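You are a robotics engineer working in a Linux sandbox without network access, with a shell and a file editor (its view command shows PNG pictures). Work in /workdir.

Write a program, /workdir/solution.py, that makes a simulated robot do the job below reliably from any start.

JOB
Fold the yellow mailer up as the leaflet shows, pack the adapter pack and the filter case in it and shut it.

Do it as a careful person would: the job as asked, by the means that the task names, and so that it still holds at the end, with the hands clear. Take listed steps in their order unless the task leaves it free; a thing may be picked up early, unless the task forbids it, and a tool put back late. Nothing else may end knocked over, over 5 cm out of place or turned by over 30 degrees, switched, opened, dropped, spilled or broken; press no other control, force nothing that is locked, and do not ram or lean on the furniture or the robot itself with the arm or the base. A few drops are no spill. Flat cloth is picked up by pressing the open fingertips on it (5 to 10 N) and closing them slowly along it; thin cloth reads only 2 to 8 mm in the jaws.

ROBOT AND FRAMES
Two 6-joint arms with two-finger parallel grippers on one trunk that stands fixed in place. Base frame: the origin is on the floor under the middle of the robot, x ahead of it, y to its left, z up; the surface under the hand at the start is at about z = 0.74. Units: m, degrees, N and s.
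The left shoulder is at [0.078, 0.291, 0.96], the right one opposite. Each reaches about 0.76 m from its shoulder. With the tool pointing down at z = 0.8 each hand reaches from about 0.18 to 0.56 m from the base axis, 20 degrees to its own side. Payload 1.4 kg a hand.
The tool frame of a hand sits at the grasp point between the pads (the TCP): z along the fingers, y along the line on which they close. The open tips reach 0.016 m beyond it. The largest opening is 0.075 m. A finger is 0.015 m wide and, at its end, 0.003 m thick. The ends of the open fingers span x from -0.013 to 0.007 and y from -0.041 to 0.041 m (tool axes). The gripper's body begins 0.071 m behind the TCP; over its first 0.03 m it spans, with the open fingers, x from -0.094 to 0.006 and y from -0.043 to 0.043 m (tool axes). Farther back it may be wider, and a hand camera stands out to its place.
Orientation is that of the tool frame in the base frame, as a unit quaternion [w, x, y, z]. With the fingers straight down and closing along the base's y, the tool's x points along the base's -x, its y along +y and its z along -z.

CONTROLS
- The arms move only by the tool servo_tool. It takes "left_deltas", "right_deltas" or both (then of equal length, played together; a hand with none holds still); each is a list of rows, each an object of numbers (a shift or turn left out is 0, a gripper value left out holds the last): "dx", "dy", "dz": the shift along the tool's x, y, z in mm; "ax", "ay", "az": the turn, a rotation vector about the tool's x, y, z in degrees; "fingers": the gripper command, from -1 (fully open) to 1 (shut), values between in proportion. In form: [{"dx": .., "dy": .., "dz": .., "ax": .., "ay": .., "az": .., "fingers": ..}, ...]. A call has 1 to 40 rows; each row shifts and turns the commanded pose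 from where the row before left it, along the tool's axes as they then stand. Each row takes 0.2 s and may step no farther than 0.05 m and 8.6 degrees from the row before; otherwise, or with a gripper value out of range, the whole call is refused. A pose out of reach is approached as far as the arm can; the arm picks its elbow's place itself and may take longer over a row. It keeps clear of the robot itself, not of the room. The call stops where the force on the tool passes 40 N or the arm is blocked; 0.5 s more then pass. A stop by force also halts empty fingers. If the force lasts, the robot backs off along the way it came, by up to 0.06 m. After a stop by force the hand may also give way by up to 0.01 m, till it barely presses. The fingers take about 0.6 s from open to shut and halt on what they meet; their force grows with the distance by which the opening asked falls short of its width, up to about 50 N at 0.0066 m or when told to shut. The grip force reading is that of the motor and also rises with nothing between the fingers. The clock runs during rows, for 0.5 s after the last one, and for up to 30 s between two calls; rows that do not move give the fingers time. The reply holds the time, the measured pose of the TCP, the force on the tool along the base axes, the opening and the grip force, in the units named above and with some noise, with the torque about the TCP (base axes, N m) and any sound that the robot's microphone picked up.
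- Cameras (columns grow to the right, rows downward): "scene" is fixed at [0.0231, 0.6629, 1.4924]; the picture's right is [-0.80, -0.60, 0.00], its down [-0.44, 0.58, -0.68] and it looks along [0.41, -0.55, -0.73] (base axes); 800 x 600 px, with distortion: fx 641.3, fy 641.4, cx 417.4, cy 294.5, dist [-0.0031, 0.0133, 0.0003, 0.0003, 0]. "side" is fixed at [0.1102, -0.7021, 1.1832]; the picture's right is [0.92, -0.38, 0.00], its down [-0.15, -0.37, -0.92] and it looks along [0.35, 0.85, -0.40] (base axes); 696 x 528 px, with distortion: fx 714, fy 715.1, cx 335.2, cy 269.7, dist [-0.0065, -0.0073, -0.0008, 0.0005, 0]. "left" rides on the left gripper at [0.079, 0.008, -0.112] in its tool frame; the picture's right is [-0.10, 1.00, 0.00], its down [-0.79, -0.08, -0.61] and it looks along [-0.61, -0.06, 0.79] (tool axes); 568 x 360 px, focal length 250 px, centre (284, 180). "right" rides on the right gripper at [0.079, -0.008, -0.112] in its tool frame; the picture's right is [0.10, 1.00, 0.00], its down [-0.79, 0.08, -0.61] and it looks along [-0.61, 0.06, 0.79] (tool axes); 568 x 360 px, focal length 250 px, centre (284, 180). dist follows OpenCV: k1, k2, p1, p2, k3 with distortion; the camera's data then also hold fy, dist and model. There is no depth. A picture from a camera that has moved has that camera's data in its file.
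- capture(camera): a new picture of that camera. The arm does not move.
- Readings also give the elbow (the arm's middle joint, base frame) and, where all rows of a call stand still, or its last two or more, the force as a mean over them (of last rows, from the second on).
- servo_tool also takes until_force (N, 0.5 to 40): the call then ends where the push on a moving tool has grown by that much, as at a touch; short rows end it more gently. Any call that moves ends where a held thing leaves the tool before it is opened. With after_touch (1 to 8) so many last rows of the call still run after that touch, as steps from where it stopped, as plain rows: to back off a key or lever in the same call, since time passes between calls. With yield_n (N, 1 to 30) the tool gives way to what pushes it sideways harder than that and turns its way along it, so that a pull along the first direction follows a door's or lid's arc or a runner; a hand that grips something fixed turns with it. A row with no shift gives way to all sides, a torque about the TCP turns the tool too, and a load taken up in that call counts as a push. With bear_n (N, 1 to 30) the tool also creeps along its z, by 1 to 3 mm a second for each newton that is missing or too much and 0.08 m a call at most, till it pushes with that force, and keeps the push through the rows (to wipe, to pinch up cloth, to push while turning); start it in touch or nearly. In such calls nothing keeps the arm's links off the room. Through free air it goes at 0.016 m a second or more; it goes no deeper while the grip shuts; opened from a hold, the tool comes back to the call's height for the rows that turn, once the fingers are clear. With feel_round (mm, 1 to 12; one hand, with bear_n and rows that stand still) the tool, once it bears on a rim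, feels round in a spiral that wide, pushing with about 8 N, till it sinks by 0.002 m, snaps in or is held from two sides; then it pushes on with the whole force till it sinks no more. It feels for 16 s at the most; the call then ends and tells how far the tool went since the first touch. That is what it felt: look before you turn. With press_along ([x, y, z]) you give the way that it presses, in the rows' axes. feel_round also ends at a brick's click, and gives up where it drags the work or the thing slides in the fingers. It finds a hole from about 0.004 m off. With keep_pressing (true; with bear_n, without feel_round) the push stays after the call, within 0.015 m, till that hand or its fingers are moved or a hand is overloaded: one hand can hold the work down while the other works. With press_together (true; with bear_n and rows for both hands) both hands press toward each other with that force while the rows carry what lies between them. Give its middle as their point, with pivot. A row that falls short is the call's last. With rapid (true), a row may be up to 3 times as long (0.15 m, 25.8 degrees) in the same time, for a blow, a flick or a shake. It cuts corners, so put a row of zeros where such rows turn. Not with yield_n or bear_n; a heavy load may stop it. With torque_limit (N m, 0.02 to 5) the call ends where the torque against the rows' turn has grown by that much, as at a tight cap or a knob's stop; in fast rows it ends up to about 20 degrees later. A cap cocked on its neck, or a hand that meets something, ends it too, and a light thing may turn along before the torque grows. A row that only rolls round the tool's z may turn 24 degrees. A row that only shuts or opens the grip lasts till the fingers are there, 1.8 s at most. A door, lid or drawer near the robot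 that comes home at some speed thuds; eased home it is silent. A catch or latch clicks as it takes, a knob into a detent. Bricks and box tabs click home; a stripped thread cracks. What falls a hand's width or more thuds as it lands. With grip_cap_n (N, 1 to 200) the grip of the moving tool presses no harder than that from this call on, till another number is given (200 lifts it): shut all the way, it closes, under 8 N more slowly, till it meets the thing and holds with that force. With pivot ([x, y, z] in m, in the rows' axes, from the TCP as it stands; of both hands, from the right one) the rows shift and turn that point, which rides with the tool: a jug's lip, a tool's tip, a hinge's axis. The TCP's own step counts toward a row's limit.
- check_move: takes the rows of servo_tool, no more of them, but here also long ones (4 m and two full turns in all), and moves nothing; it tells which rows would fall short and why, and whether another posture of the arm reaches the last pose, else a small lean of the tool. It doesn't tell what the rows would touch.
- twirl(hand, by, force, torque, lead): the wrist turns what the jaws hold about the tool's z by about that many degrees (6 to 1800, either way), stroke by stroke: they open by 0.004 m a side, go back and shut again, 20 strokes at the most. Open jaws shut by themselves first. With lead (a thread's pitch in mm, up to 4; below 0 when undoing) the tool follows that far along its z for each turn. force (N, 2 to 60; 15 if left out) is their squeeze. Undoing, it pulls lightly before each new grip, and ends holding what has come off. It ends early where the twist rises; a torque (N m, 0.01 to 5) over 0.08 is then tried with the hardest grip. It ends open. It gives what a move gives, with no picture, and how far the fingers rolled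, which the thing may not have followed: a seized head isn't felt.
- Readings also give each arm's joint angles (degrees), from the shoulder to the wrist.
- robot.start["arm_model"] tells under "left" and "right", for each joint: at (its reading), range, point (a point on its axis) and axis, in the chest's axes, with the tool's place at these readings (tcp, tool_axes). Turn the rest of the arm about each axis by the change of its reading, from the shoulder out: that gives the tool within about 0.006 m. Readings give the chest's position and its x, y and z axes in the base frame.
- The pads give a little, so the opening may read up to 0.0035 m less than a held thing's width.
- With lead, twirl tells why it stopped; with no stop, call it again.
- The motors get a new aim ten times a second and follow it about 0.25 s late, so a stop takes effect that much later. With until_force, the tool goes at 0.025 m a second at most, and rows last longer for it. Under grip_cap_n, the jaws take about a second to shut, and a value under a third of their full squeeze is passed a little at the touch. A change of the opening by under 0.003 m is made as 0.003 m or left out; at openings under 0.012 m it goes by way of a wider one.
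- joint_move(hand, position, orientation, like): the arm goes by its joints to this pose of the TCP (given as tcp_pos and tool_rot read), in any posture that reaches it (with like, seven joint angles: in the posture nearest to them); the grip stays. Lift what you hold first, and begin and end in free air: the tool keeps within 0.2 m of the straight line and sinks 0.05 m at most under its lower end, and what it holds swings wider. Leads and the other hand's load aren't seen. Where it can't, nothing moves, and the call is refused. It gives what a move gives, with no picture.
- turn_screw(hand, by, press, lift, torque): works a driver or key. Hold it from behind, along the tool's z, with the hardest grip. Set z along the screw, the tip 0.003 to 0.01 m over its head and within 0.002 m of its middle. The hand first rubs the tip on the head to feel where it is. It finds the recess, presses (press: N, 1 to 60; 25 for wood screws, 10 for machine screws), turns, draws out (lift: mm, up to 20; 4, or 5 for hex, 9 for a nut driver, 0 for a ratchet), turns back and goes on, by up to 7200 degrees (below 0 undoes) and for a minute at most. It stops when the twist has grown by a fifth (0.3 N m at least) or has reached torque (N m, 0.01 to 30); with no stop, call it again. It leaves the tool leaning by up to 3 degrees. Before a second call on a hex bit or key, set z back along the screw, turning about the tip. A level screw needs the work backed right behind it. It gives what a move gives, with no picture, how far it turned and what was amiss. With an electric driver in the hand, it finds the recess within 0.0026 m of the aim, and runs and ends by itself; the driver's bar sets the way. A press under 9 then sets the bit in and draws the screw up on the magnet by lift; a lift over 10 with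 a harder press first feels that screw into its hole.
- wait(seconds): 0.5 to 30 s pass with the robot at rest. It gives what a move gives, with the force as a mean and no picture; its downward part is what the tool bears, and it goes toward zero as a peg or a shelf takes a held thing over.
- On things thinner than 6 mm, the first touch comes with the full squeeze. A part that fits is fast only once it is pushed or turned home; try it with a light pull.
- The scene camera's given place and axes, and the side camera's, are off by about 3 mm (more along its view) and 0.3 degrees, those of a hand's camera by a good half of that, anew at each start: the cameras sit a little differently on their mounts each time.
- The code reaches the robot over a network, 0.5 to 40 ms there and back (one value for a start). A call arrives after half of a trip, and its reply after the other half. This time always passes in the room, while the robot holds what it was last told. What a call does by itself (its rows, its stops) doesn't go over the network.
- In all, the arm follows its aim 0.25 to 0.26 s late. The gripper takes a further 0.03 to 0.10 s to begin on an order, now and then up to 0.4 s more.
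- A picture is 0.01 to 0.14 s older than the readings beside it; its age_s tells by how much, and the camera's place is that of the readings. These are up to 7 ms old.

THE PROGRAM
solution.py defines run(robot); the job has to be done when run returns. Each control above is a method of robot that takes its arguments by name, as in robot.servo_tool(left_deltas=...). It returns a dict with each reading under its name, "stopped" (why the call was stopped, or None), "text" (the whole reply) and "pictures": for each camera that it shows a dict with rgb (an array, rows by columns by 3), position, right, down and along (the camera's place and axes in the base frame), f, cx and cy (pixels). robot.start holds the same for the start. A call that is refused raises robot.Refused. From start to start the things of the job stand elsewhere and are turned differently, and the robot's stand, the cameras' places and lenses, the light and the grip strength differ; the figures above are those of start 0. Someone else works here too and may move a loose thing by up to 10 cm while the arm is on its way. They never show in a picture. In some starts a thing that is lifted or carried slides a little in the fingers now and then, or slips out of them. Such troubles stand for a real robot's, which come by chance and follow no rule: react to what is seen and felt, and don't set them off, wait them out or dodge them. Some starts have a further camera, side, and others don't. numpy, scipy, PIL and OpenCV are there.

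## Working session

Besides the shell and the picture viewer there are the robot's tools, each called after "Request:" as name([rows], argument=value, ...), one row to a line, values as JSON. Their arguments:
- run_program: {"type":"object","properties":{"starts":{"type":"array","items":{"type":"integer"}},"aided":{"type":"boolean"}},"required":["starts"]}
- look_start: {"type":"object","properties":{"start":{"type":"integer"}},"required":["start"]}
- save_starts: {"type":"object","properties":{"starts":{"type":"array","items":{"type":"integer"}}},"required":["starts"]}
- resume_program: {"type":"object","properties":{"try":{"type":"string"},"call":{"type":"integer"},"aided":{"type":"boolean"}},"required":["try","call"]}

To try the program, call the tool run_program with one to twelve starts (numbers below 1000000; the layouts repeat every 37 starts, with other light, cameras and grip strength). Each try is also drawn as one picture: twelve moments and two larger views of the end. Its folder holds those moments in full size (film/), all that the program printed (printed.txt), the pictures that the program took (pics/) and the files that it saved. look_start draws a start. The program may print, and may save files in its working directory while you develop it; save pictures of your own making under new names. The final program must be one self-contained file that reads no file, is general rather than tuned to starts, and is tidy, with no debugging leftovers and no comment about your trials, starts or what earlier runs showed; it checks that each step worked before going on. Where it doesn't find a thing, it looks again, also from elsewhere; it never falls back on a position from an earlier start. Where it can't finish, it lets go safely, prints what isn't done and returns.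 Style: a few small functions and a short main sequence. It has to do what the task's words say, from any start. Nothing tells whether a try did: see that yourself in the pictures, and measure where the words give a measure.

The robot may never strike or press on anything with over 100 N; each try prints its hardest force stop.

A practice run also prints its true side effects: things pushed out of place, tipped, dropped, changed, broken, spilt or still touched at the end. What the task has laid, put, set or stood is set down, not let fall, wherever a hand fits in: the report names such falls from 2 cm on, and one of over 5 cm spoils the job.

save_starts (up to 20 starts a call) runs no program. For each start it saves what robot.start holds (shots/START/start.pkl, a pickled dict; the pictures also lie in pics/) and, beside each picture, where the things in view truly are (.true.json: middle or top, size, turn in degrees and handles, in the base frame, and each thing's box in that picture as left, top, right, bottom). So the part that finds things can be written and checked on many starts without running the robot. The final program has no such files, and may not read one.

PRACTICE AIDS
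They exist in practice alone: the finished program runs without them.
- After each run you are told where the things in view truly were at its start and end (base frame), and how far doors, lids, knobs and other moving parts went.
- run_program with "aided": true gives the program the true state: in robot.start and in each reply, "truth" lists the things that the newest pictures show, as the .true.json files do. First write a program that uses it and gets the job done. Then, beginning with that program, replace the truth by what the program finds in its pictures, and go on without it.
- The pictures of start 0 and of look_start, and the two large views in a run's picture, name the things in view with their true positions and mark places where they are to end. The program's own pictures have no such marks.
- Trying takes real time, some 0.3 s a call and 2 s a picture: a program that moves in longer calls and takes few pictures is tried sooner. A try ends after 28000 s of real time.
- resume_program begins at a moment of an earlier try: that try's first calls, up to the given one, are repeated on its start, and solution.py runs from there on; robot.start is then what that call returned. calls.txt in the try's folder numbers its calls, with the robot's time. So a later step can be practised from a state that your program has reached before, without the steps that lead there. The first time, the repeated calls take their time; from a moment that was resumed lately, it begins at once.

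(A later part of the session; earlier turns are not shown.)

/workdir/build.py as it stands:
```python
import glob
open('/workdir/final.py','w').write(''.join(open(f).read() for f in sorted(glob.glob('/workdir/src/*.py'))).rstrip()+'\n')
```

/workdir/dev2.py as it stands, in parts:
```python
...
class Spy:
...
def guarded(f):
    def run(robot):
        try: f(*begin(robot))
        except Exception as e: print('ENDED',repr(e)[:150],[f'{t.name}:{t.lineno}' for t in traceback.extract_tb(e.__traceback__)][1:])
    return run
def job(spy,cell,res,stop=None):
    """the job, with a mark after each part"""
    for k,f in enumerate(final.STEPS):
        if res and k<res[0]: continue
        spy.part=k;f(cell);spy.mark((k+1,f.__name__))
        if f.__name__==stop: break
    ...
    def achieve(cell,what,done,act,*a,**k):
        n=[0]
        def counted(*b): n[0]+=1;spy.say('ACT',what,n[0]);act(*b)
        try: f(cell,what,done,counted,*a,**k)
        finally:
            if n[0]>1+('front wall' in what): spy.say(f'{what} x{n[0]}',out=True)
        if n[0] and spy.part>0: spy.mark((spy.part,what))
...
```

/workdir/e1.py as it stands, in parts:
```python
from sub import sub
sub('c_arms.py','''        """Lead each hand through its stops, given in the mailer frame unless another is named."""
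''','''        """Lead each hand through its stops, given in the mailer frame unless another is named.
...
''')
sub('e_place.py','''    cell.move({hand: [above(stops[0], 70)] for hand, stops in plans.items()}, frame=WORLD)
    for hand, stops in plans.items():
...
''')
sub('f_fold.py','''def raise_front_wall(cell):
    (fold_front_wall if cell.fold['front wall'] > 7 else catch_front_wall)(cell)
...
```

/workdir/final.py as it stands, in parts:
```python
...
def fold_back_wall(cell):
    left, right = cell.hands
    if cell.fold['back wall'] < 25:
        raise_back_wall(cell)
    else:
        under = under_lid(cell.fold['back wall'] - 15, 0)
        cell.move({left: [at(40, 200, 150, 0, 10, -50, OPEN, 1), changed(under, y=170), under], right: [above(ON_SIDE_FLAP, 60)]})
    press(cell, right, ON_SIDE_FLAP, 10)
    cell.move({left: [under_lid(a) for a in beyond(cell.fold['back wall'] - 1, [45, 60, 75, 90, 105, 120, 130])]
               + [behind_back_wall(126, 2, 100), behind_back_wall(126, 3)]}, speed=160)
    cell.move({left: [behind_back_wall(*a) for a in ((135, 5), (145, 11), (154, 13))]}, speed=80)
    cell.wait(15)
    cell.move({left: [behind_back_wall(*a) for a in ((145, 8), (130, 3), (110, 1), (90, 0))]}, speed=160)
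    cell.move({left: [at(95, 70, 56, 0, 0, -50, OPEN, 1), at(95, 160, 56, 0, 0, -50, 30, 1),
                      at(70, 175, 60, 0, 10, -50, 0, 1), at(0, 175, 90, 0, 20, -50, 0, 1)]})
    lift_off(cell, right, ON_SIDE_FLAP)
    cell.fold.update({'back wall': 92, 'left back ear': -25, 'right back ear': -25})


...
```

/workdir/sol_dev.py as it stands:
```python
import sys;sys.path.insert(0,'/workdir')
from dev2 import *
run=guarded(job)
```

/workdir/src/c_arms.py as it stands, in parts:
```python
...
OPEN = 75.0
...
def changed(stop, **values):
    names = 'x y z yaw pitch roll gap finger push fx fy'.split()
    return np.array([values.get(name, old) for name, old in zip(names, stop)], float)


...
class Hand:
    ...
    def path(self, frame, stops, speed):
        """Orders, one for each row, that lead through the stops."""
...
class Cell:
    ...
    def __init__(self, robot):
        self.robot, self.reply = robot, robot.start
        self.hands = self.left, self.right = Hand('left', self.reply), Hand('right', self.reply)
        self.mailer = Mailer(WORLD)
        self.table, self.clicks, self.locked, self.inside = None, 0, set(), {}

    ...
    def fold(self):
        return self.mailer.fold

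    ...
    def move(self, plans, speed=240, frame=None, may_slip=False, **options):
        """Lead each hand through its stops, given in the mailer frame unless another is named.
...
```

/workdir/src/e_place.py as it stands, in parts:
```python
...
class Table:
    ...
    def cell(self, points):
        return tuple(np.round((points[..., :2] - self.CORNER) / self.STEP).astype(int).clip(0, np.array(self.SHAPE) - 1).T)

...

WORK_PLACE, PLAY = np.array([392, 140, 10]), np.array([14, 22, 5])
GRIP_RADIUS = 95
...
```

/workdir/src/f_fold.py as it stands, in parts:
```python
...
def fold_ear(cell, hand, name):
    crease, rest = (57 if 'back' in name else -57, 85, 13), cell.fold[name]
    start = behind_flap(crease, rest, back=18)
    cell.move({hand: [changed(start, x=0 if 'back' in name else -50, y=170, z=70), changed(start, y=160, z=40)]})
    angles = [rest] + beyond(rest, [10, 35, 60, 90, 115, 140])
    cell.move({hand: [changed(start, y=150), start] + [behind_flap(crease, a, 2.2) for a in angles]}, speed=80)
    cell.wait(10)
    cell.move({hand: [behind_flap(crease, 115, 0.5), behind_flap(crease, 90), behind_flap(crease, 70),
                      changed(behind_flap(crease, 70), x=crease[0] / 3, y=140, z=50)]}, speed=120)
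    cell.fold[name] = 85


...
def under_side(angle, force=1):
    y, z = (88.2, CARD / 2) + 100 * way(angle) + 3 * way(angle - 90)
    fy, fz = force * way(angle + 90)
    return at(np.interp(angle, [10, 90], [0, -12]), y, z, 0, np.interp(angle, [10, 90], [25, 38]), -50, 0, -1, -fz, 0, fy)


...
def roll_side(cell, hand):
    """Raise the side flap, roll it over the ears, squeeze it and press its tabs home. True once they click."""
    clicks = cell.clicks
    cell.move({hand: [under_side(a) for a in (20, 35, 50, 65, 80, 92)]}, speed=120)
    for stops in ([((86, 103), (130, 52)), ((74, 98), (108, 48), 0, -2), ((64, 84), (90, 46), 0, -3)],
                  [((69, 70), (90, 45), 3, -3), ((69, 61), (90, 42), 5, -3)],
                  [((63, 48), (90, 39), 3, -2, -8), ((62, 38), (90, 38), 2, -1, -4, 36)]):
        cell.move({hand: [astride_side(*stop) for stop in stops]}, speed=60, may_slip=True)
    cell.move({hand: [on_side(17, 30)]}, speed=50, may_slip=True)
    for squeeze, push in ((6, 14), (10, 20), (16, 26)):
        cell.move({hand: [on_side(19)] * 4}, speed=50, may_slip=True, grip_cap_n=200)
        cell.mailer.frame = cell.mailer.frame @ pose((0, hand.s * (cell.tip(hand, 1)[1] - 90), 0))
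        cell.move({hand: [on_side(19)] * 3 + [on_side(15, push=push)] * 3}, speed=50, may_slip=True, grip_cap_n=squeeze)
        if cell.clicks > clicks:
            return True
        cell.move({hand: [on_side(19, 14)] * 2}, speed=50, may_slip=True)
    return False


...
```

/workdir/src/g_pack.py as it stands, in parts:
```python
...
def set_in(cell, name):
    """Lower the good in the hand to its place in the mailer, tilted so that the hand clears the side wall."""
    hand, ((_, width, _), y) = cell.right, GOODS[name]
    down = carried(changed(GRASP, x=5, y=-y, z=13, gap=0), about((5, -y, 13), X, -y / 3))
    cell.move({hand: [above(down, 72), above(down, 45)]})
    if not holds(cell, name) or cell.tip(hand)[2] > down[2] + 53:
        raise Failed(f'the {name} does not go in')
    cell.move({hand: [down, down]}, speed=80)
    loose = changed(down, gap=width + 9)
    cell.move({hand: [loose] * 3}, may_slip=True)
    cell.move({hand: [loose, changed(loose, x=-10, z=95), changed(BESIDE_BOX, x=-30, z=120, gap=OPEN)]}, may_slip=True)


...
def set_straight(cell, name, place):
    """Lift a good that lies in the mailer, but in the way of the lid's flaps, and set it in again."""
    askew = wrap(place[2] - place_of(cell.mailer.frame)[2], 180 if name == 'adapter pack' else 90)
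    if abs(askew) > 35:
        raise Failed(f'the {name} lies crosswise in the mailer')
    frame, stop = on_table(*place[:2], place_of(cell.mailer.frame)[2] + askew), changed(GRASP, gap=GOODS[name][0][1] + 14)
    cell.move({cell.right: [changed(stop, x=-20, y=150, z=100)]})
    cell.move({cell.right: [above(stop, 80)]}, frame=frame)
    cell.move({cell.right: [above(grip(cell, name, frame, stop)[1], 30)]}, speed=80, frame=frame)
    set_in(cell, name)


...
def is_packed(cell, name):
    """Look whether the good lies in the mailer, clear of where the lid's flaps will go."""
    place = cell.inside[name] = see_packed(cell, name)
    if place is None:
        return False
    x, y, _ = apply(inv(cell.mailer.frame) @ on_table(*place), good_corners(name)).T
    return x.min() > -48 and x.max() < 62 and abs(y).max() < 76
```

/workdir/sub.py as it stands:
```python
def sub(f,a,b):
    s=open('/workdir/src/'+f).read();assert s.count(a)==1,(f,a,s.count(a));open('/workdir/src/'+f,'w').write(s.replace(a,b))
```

```bash
cd /workdir && for d in runs/089_* runs/099_* runs/100_*; do echo -n "${d#runs/} "; awk '/ACT fold the right ears 1/{f=1} /ACT lock the left side 1/{exit} f&&/fold_ear:|right_back_wall/{s=""; for(i=4;i<=NF;i++) if($i ~ /^(bw|lbe|rbe|llw)=/) s=s" "$i; if(s!=""){split($3,a,"]"); printf "| %s]%s ", a[1], s}} END{print ""}' $d/log.txt | sed 's/| [LR]\[[0-9-]*,1[34][0-9],[0-9]*\]//g' | cut -c1-230; done
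```

```text
089_start15 | R[28,55,13] bw=84 rbe=141  rbe=84 | L[29,56,16] lbe=145  lbe=86 | L[59,65,47] bw=92 
089_start18 | R[28,55,15] bw=82 rbe=139 | wait] rbe=138  rbe=82 | L[29,55,13] lbe=144  lbe=86 | L[60,65,46] bw=92 llw=1 
089_start21 | R[30,53,18] bw=81 rbe=143  rbe=85 | L[28,56,16] bw=83 lbe=146  lbe=87 | L[58,67,47] bw=92 
089_start23 | R[27,55,14] bw=85 rbe=138 | wait] lbe=-28 rbe=137  rbe=81 | L[28,55,15] bw=84 lbe=145 | wait] lbe=144  lbe=86 | L[59,64,47] bw=92 
089_start26 | R[26,53,14] bw=83 rbe=146  rbe=87 | L[27,56,16] lbe=142  lbe=84 | L[58,69,48] bw=92 
089_start27 | R[101,158,41] lbe=-28 | R[26,55,15] bw=84 rbe=137  rbe=81 | L[27,56,13] lbe=142  lbe=84 | L[59,66,46] bw=92 
089_start28 | R[27,54,16] bw=81 rbe=136 | wait] rbe=137  rbe=81 
089_start30 | R[28,54,15] bw=85 rbe=142  rbe=84 | L[27,56,13] lbe=144  lbe=86 | wait] lbe=85 | L[59,66,46] bw=92 
089_start32 | R[28,56,15] bw=82 rbe=142  rbe=84 | L[28,55,15] lbe=143  lbe=85 | L[60,65,48] bw=92 
089_start34 | R[28,55,14] bw=84 rbe=137 | wait] rbe=136  rbe=80 | L[28,54,16] lbe=143  lbe=85 | L[61,65,48] bw=92 
089_start4 | R[26,56,16] bw=82 rbe=140  rbe=83 | L[27,54,14] bw=83 lbe=144  lbe=85 | L[59,64,47] bw=92 
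089_start8 | R[27,54,15] bw=84 rbe=143  rbe=85 | L[29,54,15] bw=85 lbe=151 | wait] lbe=150  lbe=89 | L[59,64,48] bw=92 
099_start1110 | R[28,54,15] bw=83 rbe=143  rbe=85  lbe=-29 | L[28,56,15] bw=84 lbe=144  lbe=86 | L[60,65,48] bw=92 
099_start1111 | R[27,55,18] bw=82 rbe=139 | wait] bw=81  rbe=82 | L[26,56,14] bw=82 lbe=139  lbe=82 | L[59,65,47] bw=92 
099_start1112 
099_start1115 | R[27,56,14] bw=84 rbe=141  rbe=84 | L[26,55,15] lbe=142  lbe=84 | L[58,65,47] bw=92 
099_start1116 | R[27,54,17] bw=82 rbe=142 | wait] rbe=141  rbe=83 | L[24,55,14] lbe=139  lbe=83 | L[59,66,48] bw=92 
099_start1117 | R[27,54,15] bw=84 rbe=140 | wait] rbe=138  rbe=82 | L[26,54,15] lbe=140  lbe=83 | L[61,64,47] bw=92 
099_start1119 | R[28,56,14] bw=84 rbe=142  rbe=84 | L[29,56,15] bw=85 lbe=143  lbe=85 | L[60,67,48] bw=92 
099_start1122 | R[27,56,13] bw=85 rbe=140  rbe=84 | L[27,56,14] lbe=139  lbe=83 | L[60,66,47] bw=92 
099_start1132 
099_start1134 | R[27,54,16] bw=82 rbe=143  rbe=85 | L[24,55,13] bw=83 lbe=140  lbe=83 | L[60,63,47] bw=92 
099_start1138 | R[28,54,17] bw=82 rbe=138  rbe=82 | L[27,56,16] bw=84 lbe=143  lbe=85 | L[59,66,46] bw=92 
099_start1143 | R[27,55,14] bw=84 rbe=138  rbe=82 | L[28,57,16] lbe=140 | wait] bw=83  lbe=83 | L[60,67,48] bw=92 
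100_start1112 | R[27,55,14] bw=82 rbe=140 | wait] rbe=138  rbe=82 | L[30,56,16] lbe=145  lbe=86 | L[60,66,48] bw=92 
100_start1132 | R[27,55,14] bw=84 rbe=137  rbe=82 | wait] rbe=81 | L[28,57,15] lbe=140  lbe=83 | L[60,65,47] bw=92 
100_start1483 | R[27,55,14] bw=82 rbe=142  rbe=85 | L[26,56,16] bw=83 lbe=147 | wait] lbe=148  lbe=88 | L[59,66,47] bw=92 | L[4,173,90] rbe=84 
100_start1490 | R[29,57,14] bw=83 rbe=137 | wait] rbe=138  rbe=82 | L[27,55,15] lbe=139  lbe=82 | L[59,63,46] bw=92 
100_start1491 | R[29,54,14] bw=83 rbe=144 | wait] rbe=142  rbe=84 | L[26,56,14] lbe=140  lbe=83 | L[59,65,47] bw=92 
100_start1493 | R[26,55,15] bw=81 rbe=135  rbe=80 | L[24,56,12] bw=62 lbe=122  lbe=72 | L[-29,54,11] bw=67 | L[95,70,52] bw=64 | L[62,65,54] bw=92 llw=-29 | L[2,176,87] llw=-13 
100_start1494 | R[27,56,15] bw=83 rbe=141 | wait] rbe=142  rbe=84 | L[27,56,16] lbe=141  lbe=84 | L[59,65,48] bw=92 
100_start1496 | R[28,54,14] bw=85 rbe=140  rbe=83 | L[29,57,15] bw=84 lbe=143  lbe=85 | L[60,66,47] bw=92 
100_start1505 | R[27,55,13] bw=84 rbe=137  rbe=81 | L[25,55,14] lbe=140  lbe=83 | L[59,64,46] bw=92 
100_start1509 | R[28,55,15] bw=84 rbe=142  rbe=85 | L[27,56,14] bw=85 lbe=144 rbe=84  lbe=86 | L[59,64,49] bw=92 
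100_start1515 | R[28,55,15] bw=82 rbe=140  rbe=83 | L[27,54,15] bw=83 lbe=143  lbe=85 | L[59,63,46] bw=92 
100_start1516 | R[28,55,16] bw=84 rbe=140  rbe=83 | L[27,55,14] lbe=140 | wait] lbe=141  lbe=84 | L[60,65,46] bw=92 
```

```bash
cd /workdir && awk '$1>=174 && $1<=192' runs/100_start1132/log.txt | cut -c1-190; cat src/b_see.py | sed -n '/^def locate/,$p'; grep -h "MARK" runs/100_start1493/log.txt runs/100_start1505/log.txt
```

```text
174 tip_up_by_front:1076 L[6,193,28][6,5,-2]w0F[1,5,-2]  fw=58 low=3 lwt=2 liw=1 M=(392,118,9,50,3) 
175 tip_up_by_front:1077 L[5,192,14][5,5,-2]w0F[0,2,1] R[-60,40,30][-3,5,1]w2F[-2,-6,4]  fw=91 low=11 lwt=7 liw=7 M=(393,124,9,1,1) 
176 tip_up_by_front:1078 R[-62,41,27][7,-6,13]w2F[3,-3,19]  low=10 lwt=8 M=(392,124,9,1,0) 
177 roll_side:1106 L[-11,88,101][1,1,-1]w0F[4,4,-2]  bw=87 lfe=89 lbe=89 low=86 lwt=6 liw=6 
178 roll_side:1110 L[6,77,67][5,2,0]w54F[1,5,0]  lfe=90 lbe=90 low=90 lwt=38 liw=13 
179 roll_side:1110 L[-2,79,54][8,-2,8]w32F[3,2,4]  lwt=86 liw=9 M=(393,124,9,1,0) 
180 roll_side:1110 L[3,74,41][9,-1,5]w28F[-3,3,5]  lwt=99 liw=40 M=(393,124,9,0,0) 
181 roll_side:1111 L[3,74,27][3,-1,10]w29F[0,0,3]  liw=53 
182 roll_side:1111 L[3,74,27][3,-1,10]w29F[0,0,3]   
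183 roll_side:1111 L[3,74,27][3,-1,10]w29F[-1,0,4]   
184 roll_side:1111 L[3,74,27][3,-1,10]w29F[1,0,4]   
185 roll_side:1111 L[3,74,27][3,-1,10]w29F[-1,1,3]   
186 roll_side:1113 L[4,86,26][4,-4,7]w9F[-8,-1,13]  fw=90 bw=86 lwt=71 liw=109 
187 roll_side:1115 L[1,86,16][26,-14,14]w10F[3,-3,7]  bw=88 lwt=81 liw=100 click, click
188 fold_side:1129 L[0,85,18][0,0,1]w26F[-1,1,-1]  lwt=82 liw=98 M=(392,126,9,1,0) 
189 fold_side:1130 L[-24,148,105][1,1,0]w26F[4,-1,1]   
190 fold_side:1129 R[-58,36,28][-1,1,-1]w40F[2,2,-2]  M=(392,126,9,0,0) 
191 fold_side:1130 R[-56,89,99][0,-1,0]w40F[2,1,0]   
192 survey:754 L[-54,171,170][1,1,0]w0F[1,-1,0] R[-55,170,170][0,0,0]w0F[1,2,-1]   
def locate(pictures, guesses, loose):
    """The mailer's place and its loose creases, from the best of some guesses at its folds."""
    places = place_of(guesses[0].frame) + grid(range(-120, 121, 40), range(-120, 121, 40), (-20, 0, 20))
    mailer = max((match_outline(pictures, guess, places) for guess in guesses),
                 key=lambda m: outline_score(pictures, m.corners()))
    for _ in range(3):
        guess = mailer.fold
        placed, share = fit(pictures, mailer, [8, 8, 1, 0.5, 0.5, 3], dict.fromkeys(loose, 8), (14, 9, 6, 4, 2, 2))
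        mailer = match_creases(pictures, Mailer(placed.frame, guess), loose)
        if all(abs(mailer.fold[name] - guess[name]) < 20 for name in loose):
            break
        mailer = match_outline(pictures, mailer, [place_of(mailer.frame)])
    return Mailer(on_table(*place_of(mailer.frame)), mailer.fold), share


MARK (1, 'lay_out') call 85 t=112.4 real=175
MARK (1, 'fold the front wall') call 106 t=164.6 real=235
MARK (1, 'fold the back wall') call 128 t=226.7 real=324
MARK (2, 'raise_walls') call 128 t=226.7 real=324
MARK (2, 'fold the right ears') call 142 t=275.8 real=391
MARK (2, 'fold the left ears') call 159 t=329.5 real=474
MARK (3, 'fold_all_ears') call 159 t=329.5 real=474
MARK (1, 'lay_out') call 123 t=178.7 real=263
MARK (1, 'fold the front wall') call 144 t=231.1 real=329
MARK (1, 'fold the back wall') call 166 t=292.9 real=425
MARK (2, 'raise_walls') call 166 t=292.9 real=425
MARK (2, 'fold the right ears') call 180 t=342.6 real=487
MARK (2, 'fold the left ears') call 197 t=398.0 real=573
MARK (3, 'fold_all_ears') call 197 t=398.0 real=573
MARK (3, 'lock the left side') call 216 t=433.6 real=635
MARK (3, 'lock the right side') call 236 t=464.9 real=685
MARK (4, 'lock_sides') call 236 t=464.9 real=685
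MARK (4, 'slide the mailer within reach') call 245 t=481.1 real=704
MARK (4, 'pack the adapter pack') call 272 t=526.5 real=748
MARK (4, 'pack the filter case') call 298 t=569.7 real=788
MARK (5, 'pack_goods') call 298 t=569.7 real=788
MARK (5, 'fold the tuck flap') call 308 t=599.1 real=824
MARK (5, 'fold the left lid wing') call 320 t=632.9 real=872
MARK (5, 'fold the right lid wing') call 332 t=668.4 real=914
MARK (6, 'fold_lid_flaps') call 332 t=668.4 real=914
MARK (6, 'shut the lid') call 349 t=703.9 real=956
MARK (7, 'shut') call 349 t=703.9 real=956
```

```bash
cd /workdir && cat > e2.py <<'EOF'
from sub import sub
sub('f_fold.py','''    crease, rest = (57 if 'back' in name else -57, 85, 13), cell.fold[name]
''','''    """Push an ear over low down, so that its wall stays up; a wall that leans lifts the ear's lower edge."""
    crease = (57, 85, np.interp(cell.fold['back wall'], [70, 94], [22, 14])) if 'back' in name else (-57, 85, 13)
    rest = cell.fold[name]
''')
sub('f_fold.py','''    cell.move({hand: [under_side(a) for a in (20, 35, 50, 65, 80, 92)]}, speed=120)
''','''    cell.move({hand: [under_side(a) for a in (20, 35, 50)] + [changed(under_side(a), gap=OPEN) for a in (65, 80, 92)]}, speed=120)
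''')
sub('e_place.py','np.array([392, 140, 10]), np.array([14, 22, 5])','np.array([392, 146, 10]), np.array([14, 18, 5])')
sub('c_arms.py','''self.table, self.clicks, self.locked, self.inside = None, 0, set(), {}''','''self.table, self.clicks, self.locked, self.inside, self.laid = None, 0, set(), {}, set()''')
sub('g_pack.py','''    cell.move({hand: [down, down]}, speed=80)
    loose''','''    cell.move({hand: [down, down]}, speed=80)
    cell.laid.add(name)
    loose''')
sub('g_pack.py','''"""Lift a good that lies in the mailer, but in the way of the lid's flaps, and set it in again."""''','''"""Lift a good that has fallen into the mailer, or lies in the way of the lid's flaps, and set it in again."""''')
sub('g_pack.py','''"""Look whether the good lies in the mailer, clear of where the lid's flaps will go."""''','''"""Look whether the good lies in the mailer, set down by the hand and clear of where the lid's flaps will go."""''')
sub('g_pack.py','''    return x.min() > -48''','''    return name in cell.laid and x.min() > -48''')
EOF
python e2.py && python build.py && cat > solution.py <<'EOF'
import sys;sys.path.insert(0,'/workdir')
from dev2 import *
def test(spy,cell,res):
    cell.laid={'adapter pack'}
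    final.achieve(cell,'pack the filter case',lambda:is_packed(cell,'filter case'),pack,'filter case',tries=4)
run=guarded(test)
EOF
```

```text
(no output)
```

Request:
resume_program(try="100_start1505", call=298, aided=true)

```text
start 1505: the program ran to its end; ended at 605 s after 20 calls; force stops 0; side effects: none; picture: runs/101_start1505/film.png
truly, at the start (base frame, m): yellow mailer middle [0.4, 0.303, 0.741], turned 140.0 degrees; adapter pack middle [0.432, -0.092, 0.753], turned -56.0 degrees; yellow mailer inside top [0.397, 0.3, 0.743], turned 140.0 degrees; filter case middle [0.358, -0.142, 0.752], turned -56.0 degrees; yellow mailer back wall middle [0.343, 0.236, 0.741], turned to -0.0 degrees (shut 90.0, open 0.0); yellow mailer lid middle [0.288, 0.171, 0.741], turned to -0.0 degrees (shut 90.0, open 0.0); yellow mailer right back ear middle [0.261, 0.309, 0.741], turned to 0.0 degrees (shut 90.0, open 0.0); yellow mailer right lid wing middle [0.212, 0.235, 0.741], turned to 0.0 degrees (shut 90.0, open 0.0); yellow mailer left back ear middle [0.428, 0.166, 0.741], turned to 0.0 degrees (shut 90.0, open 0.0); yellow mailer left lid wing middle [0.363, 0.106, 0.741], turned to 0.0 degrees (shut 90.0, open 0.0); yellow mailer right outer wall middle [0.309, 0.38, 0.741], turned to -0.0 degrees (shut 90.0, open 0.0); yellow mailer tuck flap middle [0.235, 0.109, 0.741], turned to -0.0 degrees (shut 90.0, open 0.0); yellow mailer right wall top middle [0.283, 0.402, 0.741], turned to 0.0 degrees (shut 90.0, open 0.0); yellow mailer left outer wall middle [0.49, 0.226, 0.741], turned to -0.0 degrees (shut 90.0, open 0.0); yellow mailer front wall middle [0.456, 0.369, 0.741], turned to 0.0 degrees (shut 90.0, open 0.0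); yellow mailer right inner wall middle [0.258, 0.423, 0.741], turned to 0.0 degrees (shut 90.0, open 0.0)
truly, at the end (base frame, m): yellow mailer middle [0.409, 0.133, 0.741], turned -78.0 degrees; adapter pack middle [0.4, 0.171, 0.752], turned -77.0 degrees; yellow mailer inside top [0.412, 0.133, 0.743], turned -78.0 degrees; filter case middle [0.417, 0.104, 0.751], turned 101.0 degrees; yellow mailer left lid wing middle [0.446, 0.242, 0.858], turned to 0.5 degrees (shut 90.0, open 0.0); yellow mailer left wall top middle [0.391, 0.216, 0.803], turned to 82.9 degrees (shut 90.0, open 0.0); yellow mailer left front ear middle [0.36, 0.21, 0.771], turned to 89.5 degrees (shut 90.0, open 0.0); yellow mailer left outer wall middle [0.391, 0.219, 0.772], turned to 89.6 degrees (shut 90.0, open 0.0); yellow mailer left inner wall middle [0.392, 0.212, 0.773], turned to 96.4 degrees (shut 90.0, open 0.0); yellow mailer left back ear middle [0.422, 0.223, 0.771], turned to 89.5 degrees (shut 90.0, open 0.0); yellow mailer tuck flap middle [0.47, 0.145, 0.939], turned to -0.3 degrees (shut 90.0, open 0.0); yellow mailer lid middle [0.467, 0.145, 0.857], turned to -1.5 degrees (shut 90.0, open 0.0); yellow mailer front wall middle [0.353, 0.121, 0.772], turned to 90.1 degrees (shut 90.0, open 0.0); goods tray middle [0.395, -0.117, 0.746], turned -56.0 degrees; yellow mailer back wall middle [0.464, 0.144, 0.772], turned to 89.2 degrees (shut 90.0, open 0.0); yellow mailer right wall top middle [0.426, 0.049, 0.803], turned to 82.2 degrees (shut 90.0, open 0.0)
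truly, parts that move: yellow mailer back wall turns from 90 (shut) to 0 (open) degrees: -0 at the start, -0.6 to 153.6 on the way, 89.2 at the end; yellow mailer lid turns from 90 (shut) to 0 (open) degrees: -0 at the start, -2.5 to 4.6 on the way, -1.5 at the end; yellow mailer right back ear turns from 90 (shut) to 0 (open) degrees: 0 at the start, -49.8 to 137.4 on the way, 89.5 at the end; yellow mailer right lid wing turns from 90 (shut) to 0 (open) degrees: 0 at the start, 0 to 0.8 on the way, 0.6 at the end; yellow mailer left back ear turns from 90 (shut) to 0 (open) degrees: 0 at the start, -49.8 to 140.1 on the way, 89.5 at the end; yellow mailer left lid wing turns from 90 (shut) to 0 (open) degrees: 0 at the start, 0 to 0.5 on the way, 0.5 at the end; yellow mailer right outer wall turns from 90 (shut) to 0 (open) degrees: -0 at the start, -0.2 to 90.4 on the way, 89.6 at the end; yellow mailer tuck flap turns from 90 (shut) to 0 (open) degrees: -0 at the start, -14 to -0 on the way, -0.3 at the end
resumed at (5, 'pack_goods') 298
```

```bash
cd /workdir; cut -c1-170 runs/101_start1505/log.txt | grep -v capture | head -24; cat > solution.py <<'EOF'
import sys;sys.path.insert(0,'/workdir')
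from dev2 import *
def test(spy,cell,res):
    cell.laid=set()
    job(spy,cell,res,'lock_sides')
run=guarded(test)
EOF
```

```text
299 park:656 R[-117,342,200][1,0,0]w0F[-1,0,0]  fw=90 bw=89 lfe=90 lbe=90 low=90 lwt=83 liw=96 rfe=90 rbe=90 row=90 rwt=82 riw=97 rlw=1 M=(403,136,10,0,0) ada=(395,174,75
300 see_packed:1192 L[-19,11,131][1,1,1]w75F[-2,2,-1]   
  good fil [411.4 108.7  95.5] [423. 103. 185.]
302 see_packed:1194 L[-55,170,170][0,0,0]w0F[3,1,1]   
ACT pack the filter case 1
303 set_straight:1320 R[-20,150,102][0,0,2]w70F[-3,-3,1]   
304 set_straight:1321 R[17,37,90][0,1,1]w70F[-4,-8,-1]  lid=-2 M=(403,136,10,1,0) fil=(423,103,752,95,180) 
305 grip:1235 R[18,34,12][1,-2,3]w70F[-1,2,3]  M=(408,133,12,0,0) ada=(399,171,752,-77,0) fil=(429,101,751,96,180) 
306 grip:1236 R[17,37,10][0,1,1]w55F[1,2,2]  M=(409,133,12,0,0) ada=(400,171,752,-77,0) fil=(429,104,752,96,180) 
307 set_straight:1322 R[16,37,37][-1,1,-2]w55F[1,2,-2]  fil=(429,104,778,96,180) 
308 set_in:1278 R[5,35,59][0,0,1]w55F[1,0,2]  fil=(417,105,800,101,169) 
309 set_in:1281 R[4,35,16][-1,0,3]w55F[0,-1,2]  fil=(417,105,757,101,169) 
310 set_in:1284 R[5,35,14][0,0,1]w65F[-2,-4,0]  fil=(417,104,751,101,180) 
311 set_in:1285 R[-30,154,120][0,-1,0]w75F[3,2,0]   
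312 survey:754 L[-55,170,170][0,0,0]w0F[1,0,1] R[-54,170,170][1,0,0]w43F[2,2,2]   
  seen 0.34 0.77 [397.6 136.7  11.9] [-11.4   3.7  -0.1] 
315 park:656 R[-130,338,202][0,1,2]w0F[2,0,1]   
316 see_packed:1192 L[-18,11,131][2,1,1]w75F[-2,2,-1]   
  good fil [406.2 110.1 100.8] [417. 104. 191.]
318 see_packed:1194 L[-55,171,170][0,1,0]w0F[3,2,2]   
```

Request:
resume_program(try="100_start1493", call=142, aided=true)

```text
start 1493: the program ran to its end; ended at 391 s after 56 calls; force stops 0; side effects: none; picture: runs/102_start1493/film.png
truly, at the start (base frame, m): yellow mailer middle [0.33, 0.175, 0.741], turned -123.0 degrees; adapter pack middle [0.526, -0.135, 0.753], turned -90.0 degrees; yellow mailer inside top [0.333, 0.173, 0.743], turned -123.0 degrees; filter case middle [0.436, -0.136, 0.752], turned -90.0 degrees; yellow mailer front wall middle [0.257, 0.223, 0.741], turned to 0.0 degrees (shut 90.0, open 0.0); yellow mailer left front ear middle [0.319, 0.314, 0.741], turned to -0.0 degrees (shut 90.0, open 0.0); yellow mailer left outer wall middle [0.395, 0.275, 0.741], turned to -0.0 degrees (shut 90.0, open 0.0); yellow mailer left wall top middle [0.414, 0.303, 0.741], turned to 0.0 degrees (shut 90.0, open 0.0); yellow mailer right outer wall middle [0.264, 0.076, 0.741], turned to -0.0 degrees (shut 90.0, open 0.0); yellow mailer left inner wall middle [0.432, 0.331, 0.741], turned to 0.0 degrees (shut 90.0, open 0.0); yellow mailer right wall top middle [0.245, 0.048, 0.741], turned to 0.0 degrees (shut 90.0, open 0.0); yellow mailer back wall middle [0.402, 0.127, 0.741], turned to -0.0 degrees (shut 90.0, open 0.0); yellow mailer left back ear middle [0.462, 0.22, 0.741], turned to 0.0 degrees (shut 90.0, open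 0.0); yellow mailer right inner wall middle [0.227, 0.02, 0.741], turned to 0.0 degrees (shut 90.0, open 0.0); yellow mailer right back ear middle [0.341, 0.036, 0.741], turned to 0.0 degrees (shut 90.0, open 0.0); yellow mailer lid middle [0.474, 0.08, 0.741], turned to -0.0 degrees (shut 90.0, open 0.0)
truly, at the end (base frame, m): yellow mailer middle [0.384, 0.154, 0.741], turned -77.0 degrees; adapter pack middle [0.526, -0.135, 0.753], turned -90.0 degrees; yellow mailer inside top [0.388, 0.155, 0.743], turned -77.0 degrees; filter case middle [0.436, -0.136, 0.752], turned -90.0 degrees; yellow mailer left lid wing middle [0.418, 0.264, 0.858], turned to 0.4 degrees (shut 90.0, open 0.0); yellow mailer right lid wing middle [0.463, 0.071, 0.858], turned to 0.1 degrees (shut 90.0, open 0.0); yellow mailer left wall top middle [0.365, 0.237, 0.803], turned to 80.6 degrees (shut 90.0, open 0.0); yellow mailer right wall top middle [0.403, 0.071, 0.803], turned to 81.9 degrees (shut 90.0, open 0.0); yellow mailer left front ear middle [0.334, 0.23, 0.771], turned to 89.5 degrees (shut 90.0, open 0.0); yellow mailer right front ear middle [0.373, 0.064, 0.771], turned to 89.5 degrees (shut 90.0, open 0.0); yellow mailer left outer wall middle [0.364, 0.241, 0.772], turned to 89.6 degrees (shut 90.0, open 0.0); yellow mailer left inner wall middle [0.366, 0.234, 0.774], turned to 98.7 degrees (shut 90.0, open 0.0); yellow mailer right outer wall middle [0.404, 0.068, 0.772], turned to 89.6 degrees (shut 90.0, open 0.0); yellow mailer right inner wall middle [0.402, 0.075, 0.773], turned to 97.4 degrees (shut 90.0, open 0.0); yellow mailer left back ear middle [0.396, 0.244, 0.771], turned to 89.5 degrees (shut 90.0, open 0.0); yellow mailer right back ear middle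 [0.434, 0.079, 0.771], turned to 89.5 degrees (shut 90.0, open 0.0)
truly, parts that move: yellow mailer front wall turns from 90 (shut) to 0 (open) degrees: 0 at the start, 0 to 139.7 on the way, 90 at the end; yellow mailer left front ear turns from 90 (shut) to 0 (open) degrees: -0 at the start, -10 to 143.9 on the way, 89.5 at the end; yellow mailer left outer wall turns from 90 (shut) to 0 (open) degrees: -0 at the start, -0 to 90.4 on the way, 89.6 at the end; yellow mailer left wall top turns from 90 (shut) to 0 (open) degrees: 0 at the start, -0.5 to 90.3 on the way, 80.6 at the end; yellow mailer right outer wall turns from 90 (shut) to 0 (open) degrees: -0 at the start, -0.1 to 90.4 on the way, 89.6 at the end; yellow mailer left inner wall turns from 90 (shut) to 0 (open) degrees: 0 at the start, 0 to 110.5 on the way, 98.7 at the end; yellow mailer right wall top turns from 90 (shut) to 0 (open) degrees: 0 at the start, -0.6 to 99.6 on the way, 81.9 at the end; yellow mailer back wall turns from 90 (shut) to 0 (open) degrees: -0 at the start, -0.2 to 149.5 on the way, 89.1 at the end
resumed at (2, 'fold the right ears') 142
```

```bash
cd /workdir && cut -c1-175 runs/102_start1493/log.txt | grep -v capture | sed -n '3,56p'
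```

```text
144 fold_ears:1044 R[-4,188,-2][24,-23,23]w72F[2,-2,20]   
145 fold_ear:1026 L[86,161,38][-3,1,-2]w0F[-3,-3,2]   
146 fold_ear:1028 L[27,57,19][-2,1,-1]w0F[-1,2,1]  bw=80 lbe=136 M=(383,156,12,1,0) 
147 fold_ear:1029 wait M=(384,156,12,1,0) 
148 fold_ear:1030 L[18,140,48][-1,0,-2]w0F[0,-1,-4]  lbe=81 
149 fold_ear:1026 L[-87,161,39][0,1,-1]w0F[0,0,1]   
150 fold_ear:1028 L[-29,54,12][3,1,-2]w0F[2,1,2]  fw=80 lfe=143 
151 fold_ear:1029 wait lfe=144 M=(383,156,12,1,0) 
152 fold_ear:1030 L[-19,139,48][0,-1,-2]w0F[0,0,-1]  lfe=86 
153 right_back_wall:1038 L[89,65,46][-1,0,-2]w0F[6,4,-4]   
154 right_back_wall:1039 L[60,65,46][4,0,-2]w0F[4,2,1]  bw=92 
155 right_back_wall:1040 L[2,176,87][2,1,-3]w0F[2,3,-2]   
156 lift_off:905 R[0,184,100][0,-1,-2]w72F[2,1,-3]   
157 survey:754 L[-68,130,149][2,0,-1]w75F[3,1,0] R[-71,129,149][-1,-1,-1]w75F[2,1,0]   
  seen 0.66 0.93 [389.8 158.7  11.7] [ 6.8  2.7 -0.3] fw=81/80 bw=90/92 lfe=85/86 lbe=80/81 rfe=87/87 rbe=81/80
MARK (2, 'fold the left ears') call 159 t=327.8 real=64
MARK (3, 'fold_all_ears') call 159 t=327.8 real=64
ACT lock the left side 1
160 tip_up_by_front:1075 L[0,239,39][0,1,-1]w0F[-2,-3,2] R[-60,34,31][0,-1,2]w40F[0,0,2]  bw=90 
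161 tip_up_by_front:1077 R[-73,37,82][-1,2,-2]w2F[3,4,-1]  fw=56 bw=85 M=(382,152,12,54,3) 
162 tip_up_by_front:1078 L[3,192,27][3,4,-3]w0F[0,4,-4]  fw=57 lfe=85 low=2 lwt=1 M=(385,146,11,52,3) 
163 tip_up_by_front:1079 L[4,191,14][4,4,-2]w0F[-1,2,2] R[-56,38,30][0,3,1]w2F[-2,-5,2]  fw=90 bw=84 low=12 lwt=7 liw=6 M=(386,151,11,1,0) 
164 tip_up_by_front:1080 R[-58,39,27][11,-8,13]w2F[-1,-5,16]  low=11 
165 roll_side:1108 L[6,113,77][1,2,-2]w75F[2,2,0]  bw=82 lfe=89 lbe=89 low=87 lwt=6 
166 roll_side:1112 L[5,78,66][3,3,0]w55F[0,3,2]  lfe=90 lbe=90 low=90 lwt=39 liw=12 
167 roll_side:1112 L[-3,78,54][7,-2,7]w32F[-1,6,9]  bw=83 lwt=78 liw=21 M=(386,151,11,0,0) 
168 roll_side:1112 L[2,74,40][8,-1,4]w28F[-3,3,3]  bw=84 lwt=89 liw=56 
169 roll_side:1113 L[3,74,18][3,-1,1]w30F[-1,0,2]  lwt=90 liw=66 
170 roll_side:1115 L[2,86,19][2,-4,0]w9F[2,-4,0]  lwt=70 liw=110 M=(385,152,11,1,0) 
171 roll_side:1117 L[0,87,14][25,-12,11]w10F[2,-2,7]  bw=86 lwt=80 liw=100 M=(385,152,11,0,0) click, click
172 fold_side:1131 L[0,85,14][0,0,-3]w26F[0,1,-2]  bw=88 liw=99 M=(385,153,12,1,0) 
173 fold_side:1132 L[-24,148,103][1,1,-2]w26F[1,-1,1]   
174 fold_side:1131 R[-57,36,28][0,1,-1]w40F[-1,0,-1]  M=(384,153,12,0,0) 
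175 fold_side:1132 R[-56,91,100][1,1,1]w40F[5,4,0]   
176 survey:754 L[-53,171,168][1,1,-2]w0F[0,0,0] R[-55,171,169][0,0,-1]w0F[0,1,-2]   
  seen 0.52 0.94 [391.4 155.   11.5] [ 7.4  2.  -0.5] low=93/90
MARK (3, 'lock the left side') call 178 t=362.1 real=119
ACT lock the right side 1
179 tip_up_by_side:1091 L[1,86,14][1,1,-3]w26F[1,-1,1] R[1,240,41][1,2,1]w0F[-4,-1,2]   
180 tip_up_by_side:1092 L[0,87,15][0,1,-2]w8F[-2,0,0]  liw=100 M=(383,154,12,1,0) 
181 tip_up_by_side:1093 L[-2,92,15][-2,2,-2]w8F[2,0,0]  M=(382,160,12,23,14) 
182 tip_up_by_side:1094 R[1,187,31][1,0,1]w0F[0,0,1]  M=(381,160,12,23,14) 
183 tip_up_by_side:1095 L[1,84,15][1,-1,1]w9F[-1,4,5] R[1,189,16][1,2,0]w0F[-2,-2,1]  lwt=81 row=16 rwt=9 riw=8 M=(386,154,12,1,0) 
184 tip_up_by_side:1096 L[-2,86,12][25,-9,12]w9F[-2,2,18]  liw=99 M=(386,153,12,0,0) 
185 roll_side:1108 R[7,111,78][1,0,-1]w75F[3,1,-1]  rfe=89 rbe=89 row=88 rwt=6 riw=6 
186 roll_side:1112 R[8,78,68][5,3,1]w54F[2,-4,1]  rfe=90 rbe=90 row=90 rwt=34 riw=13 
187 roll_side:1112 R[0,78,54][12,-4,11]w32F[5,0,1]  rwt=79 riw=10 M=(386,154,12,0,0) 
188 roll_side:1112 R[2,75,42][8,-1,6]w26F[-4,-6,7]  rwt=100 riw=37 
189 roll_side:1113 R[6,75,22][6,0,5]w30F[-4,-4,4]  rwt=99 riw=53 
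190 roll_side:1115 R[6,86,24][6,-4,5]w9F[-1,0,3]  rwt=69 riw=111 
191 roll_side:1117 R[1,87,11][24,-17,15]w10F[0,2,7]  rwt=81 riw=99 click, click
192 fold_side:1131 R[-1,85,17][-1,0,0]w26F[0,-2,-1]  rwt=82 riw=97 M=(386,153,12,0,0) 
193 fold_side:1132 R[-27,149,105][-2,2,0]w26F[4,5,-1]   
194 fold_side:1131 L[-1,86,16][-1,1,-1]w26F[1,0,-1]  bw=89 M=(384,154,13,0,0) 
```

```bash
cd /workdir && for d in runs/100_*; do echo "${d#runs/} $(grep -h 'fold_back_wall:98[79]\|fold_back_wall:990' $d/log.txt | cut -d' ' -f3- | sed 's/ rbe=[-0-9]*//; s/ r[wi][tw]=[-0-9]*//g' | tr '\n' '|' | cut -c1-230)"; done
```

```text
100_start1112 L[20,28,80][2,-4,5]w74F[-5,-2,5]  bw=130 lid=1 M=(399,144,8,0,0) |L[3,30,66][17,-9,22]w73F[5,5,19]  bw=142 lbe=-9 |wait fw=82 bw=152 lid=0 lbe=-46 M=(398,144,9,0,0) |
100_start1132 L[17,31,79][-1,-1,4]w73F[-3,0,3]  bw=133 lid=1 |L[3,31,66][18,-9,23]w74F[4,10,24]  bw=142 lbe=-8 M=(394,131,10,0,0) |wait fw=77 bw=155 lid=-2 lbe=-55 M=(394,131,10,1,0) |
100_start1483 L[17,30,80][-1,-2,5]w73F[-4,-2,3]  bw=133 lid=2 M=(420,175,11,0,0) |L[5,29,66][18,-9,21]w74F[3,7,20]  bw=142 lbe=-8 M=(419,175,11,0,0) |wait fw=79 bw=154 lid=-1 lbe=-51 |
100_start1490 L[15,29,79][-3,-3,4]w73F[-4,-1,5]  bw=130 lid=1 |L[-2,29,65][13,-10,21]w74F[4,7,18]  bw=144 lbe=-13 M=(391,137,10,0,0) |wait fw=80 bw=153 lid=0 lbe=-48 M=(390,137,10,1,0) |
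100_start1491 L[18,30,80][0,-2,5]w73F[-4,-1,5]  bw=128 lid=1 M=(389,151,9,0,0) |L[1,30,67][15,-9,22]w74F[4,6,22]  bw=142 lbe=-8 M=(388,151,9,0,0) |wait fw=79 bw=154 lid=-1 lbe=-50 |
100_start1493 L[15,30,78][-2,-2,3]w75F[-4,0,4]  bw=132 lid=1 M=(383,157,11,0,0) |L[5,30,63][20,-9,19]w74F[6,5,19]  bw=142 lbe=-7 |wait bw=150 lbe=-34 M=(382,157,11,0,0) |
100_start1494 L[16,29,79][-1,-3,4]w73F[-2,-1,3]  bw=133 lid=2 tf=-4 |L[2,29,64][15,-9,18]w74F[4,9,21]  bw=145 lbe=-14 M=(346,153,10,0,0) |wait fw=81 bw=153 lid=0 lbe=-49 M=(346,153,10,1,0) |
100_start1496 L[18,31,80][0,-1,5]w73F[-6,-1,6]  bw=129 lid=1 M=(393,146,12,0,0) |L[0,31,65][15,-9,21]w74F[2,9,22]  bw=144 lbe=-13 M=(393,145,12,0,0) |wait fw=77 bw=155 lid=-2 lbe=-55 M=(393,146,12,0,0) |
100_start1505 L[16,28,79][-2,-3,4]w73F[-4,-3,4]  bw=128 lid=1 tf=0 lbe=0 M=(399,224,13,0,0) |L[0,28,64][11,-9,19]w74F[2,8,20]  bw=144 lbe=-13 |wait fw=80 bw=154 lid=-1 lbe=-50 |
100_start1509 L[18,30,80][0,-2,5]w75F[-3,0,4]  bw=131 lid=1 M=(395,187,9,1,0) |L[3,30,67][16,-8,23]w74F[4,9,24]  bw=142 lid=2 lbe=-8 M=(395,187,9,0,0) |wait fw=78 bw=155 lid=-2 lbe=-54 M=(395,187,9,1,0) |
100_start1515 L[16,26,79][-2,-5,4]w73F[-5,-2,5]  bw=131 lid=1 |L[0,27,66][14,-12,22]w74F[2,10,23]  bw=143 lbe=-10 M=(398,146,12,0,0) |wait fw=80 bw=154 lid=-1 lbe=-51 M=(398,146,12,1,0) |
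100_start1516 L[19,31,78][1,-1,3]w73F[-3,-1,4]  bw=132 lid=1 M=(400,155,10,0,0) |L[3,30,65][16,-9,20]w74F[4,8,21]  bw=144 lbe=-14 M=(399,155,10,0,0) |wait fw=77 bw=155 lid=-2 lbe=-55 |
```

```bash
cd /workdir && cat > jumps.py <<'EOF'
import re,glob,sys,numpy as np
for f in sorted(glob.glob('runs/*/log.txt')):
    if int(f[5:8])<int(sys.argv[1]): continue
    last={}
    for l in open(f):
        m=re.match(r'(\d+) (\w+):',l)
        if not m: continue
        for k,v in re.findall(r'(M|ada|fil|goo)=\(([-\d,]+)',l):
            v=np.array([int(a) for a in v.strip(',').split(',')[:2]])
            if k in last and np.linalg.norm(v-last[k])>(25 if k!='goo' else 8):
                ok={'M':('drag','move_box'),'goo':()}.get(k,('bring','set_in','move_box','set_down','turn_good','see_packed'))
                if m[2] not in ok: print(f[5:-8],m[1],m[2],k,last[k],v)
            last[k]=v
EOF
python jumps.py 70 | head -40; awk '/ACT fold the front wall 1/{f=1} /MARK.*fold the front wall/{f=0} f' runs/100_start1483/log.txt | grep -v capture | cut -c1-150 | head -26
```

```text
070_start25 18 run M [400 304] [402 337]
070_start3 18 run M [514 279] [511 310]
070_start4 18 run M [318 136] [321 165]
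071_start0 174 pack ada [ 381 -107] [380 180]
071_start0 195 pick M [392 147] [431 163]
071_start0 195 pick ada [379 181] [411 192]
071_start0 240 see_packed M [459 160] [488 189]
073_start22 196 fetch ada [ 549 -240] [406 -21]
073_start22 197 pack ada [406 -21] [380 160]
073_start22 219 fetch fil [ 466 -272] [410 -18]
073_start22 220 pack fil [410 -18] [395  94]
073_start6 202 fetch ada [320 -53] [414  -9]
073_start6 203 pack ada [414  -9] [384 173]
073_start6 222 grip fil [413 -75] [362 -58]
073_start6 240 fetch fil [361 -61] [419  -9]
073_start6 241 pack fil [419  -9] [399 109]
073_start8 229 fetch ada [ 249 -230] [418 -18]
073_start8 230 pack ada [418 -18] [384 165]
073_start8 256 fetch fil [ 311 -288] [416   1]
073_start8 276 pack fil [430 -17] [409 100]
073_start8 372 shut_lid M [434 131] [409 128]
073_start8 372 shut_lid fil [454  86] [427  86]
074_start2 264 grip fil [ 627 -214] [ 630 -246]
074_start2 265 grip fil [ 630 -246] [ 644 -224]
074_start24 135 survey M [405 279] [289 422]
074_start24 138 survey goo [420 -73] [410 -83]
099_start1112 121 raise_back_wall M [403 132] [434 141]
099_start1122 230 grip fil [ 376 -321] [ 291 -294]
099_start1134 229 grip fil [407 -30] [446 -86]
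100_start1490 222 grip fil [ 343 -152] [ 368 -168]
ACT fold the front wall 1
85 park:656 R[-149,344,200][0,0,0]w0F[-3,0,-1]   
86 catch_front_wall:912 L[-84,25,16][-1,0,5]w75F[1,0,2]   
87 catch_front_wall:912 L[-89,26,3][3,1,5]w75F[1,-1,7]  M=(420,176,11,0,0) 
88 catch_front_wall:913 L[-89,26,2][4,1,5]w75F[2,-1,6]   
89 catch_front_wall:914 L[-86,26,1][1,1,4]w66F[-4,-1,15]  M=(419,176,11,0,0) 
90 catch_front_wall:916 L[-86,27,3][2,4,8]w66F[-5,-3,23]  fw=6 
91 catch_front_wall:916 L[-76,25,14][-21,11,18]w56F[-2,-1,17]  fw=0 
92 catch_front_wall:917 L[-79,25,82][0,0,2]w74F[-5,1,1]  M=(419,176,11,1,0) 
93 survey:754 L[-73,131,151][-3,1,1]w74F[2,3,1] R[-70,130,152][0,0,2]w75F[-2,-3,0]   
  seen 0.78 0.95 [412.6 185.9  12.1] [-6.4  9.9  1.1] fw=1/0 lfe=3/0 rfe=0/0
ACT fold the front wall 2
96 park:656 R[-148,343,202][0,-1,2]w75F[3,0,2]   
97 catch_front_wall:912 L[-84,26,12][-1,1,2]w74F[0,0,2]   
98 catch_front_wall:912 L[-86,26,1][6,1,3]w74F[-1,0,14]  M=(419,176,11,0,0) 
99 catch_front_wall:913 L[-86,26,0][8,1,5]w74F[0,-1,15]   
100 catch_front_wall:914 L[-83,27,0][3,2,5]w69F[-5,0,18]  fw=1 
101 catch_front_wall:916 L[-83,28,2][4,5,8]w69F[-5,-4,26]  fw=7 
102 catch_front_wall:916 L[-76,26,16][-21,12,20]w66F[-2,-1,24]  fw=34 
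103 catch_front_wall:917 L[-81,26,80][-2,1,1]w75F[3,-1,-2]  fw=11 M=(419,176,11,1,0) 
104 survey:754 L[-71,131,150][-1,1,0]w75F[-1,-1,0] R[-73,132,149][-3,2,-1]w75F[-2,-2,1]   
  seen 0.79 0.95 [412.1 185.6  12.1] [-6.9  9.6  1.1] fw=10/11 lfe=2/0 rfe=1/0
ACT fold the front wall 3
107 fold_front_wall:932 L[-100,25,54][-2,0,-1]w60F[1,0,1] R[23,52,103][-2,2,0]w0F[6,5,0]   
108 fold_front_wall:933 R[25,52,10][0,2,0]w0F[-10,-5,2]   
109 fold_front_wall:933 R[21,52,-4][14,-27,38]w0F[1,-3,20]  M=(419,176,11,0,0) 
```

```bash
cd /workdir && python - <<'EOF'
from sub import sub
sub('f_fold.py','((135, 5), (145, 11), (154, 13))','((135, 5), (145, 11), (154, 14))')
EOF
python build.py && cp sol_dev.py solution.py && python dry2.py 17 2>&1 | tail -2; cp final.py solution.py; cp final.py old/final_103.py; python -m pyflakes solution.py 2>&1 | head
```

```text
  solved 0.0 [5, 5] [392. 176.  10.] [366. 257. -13.]
dry 17 298 calls 547 s [10.  15.8 23.2  6.   6. ] 
python3.13: No module named pyflakes
```

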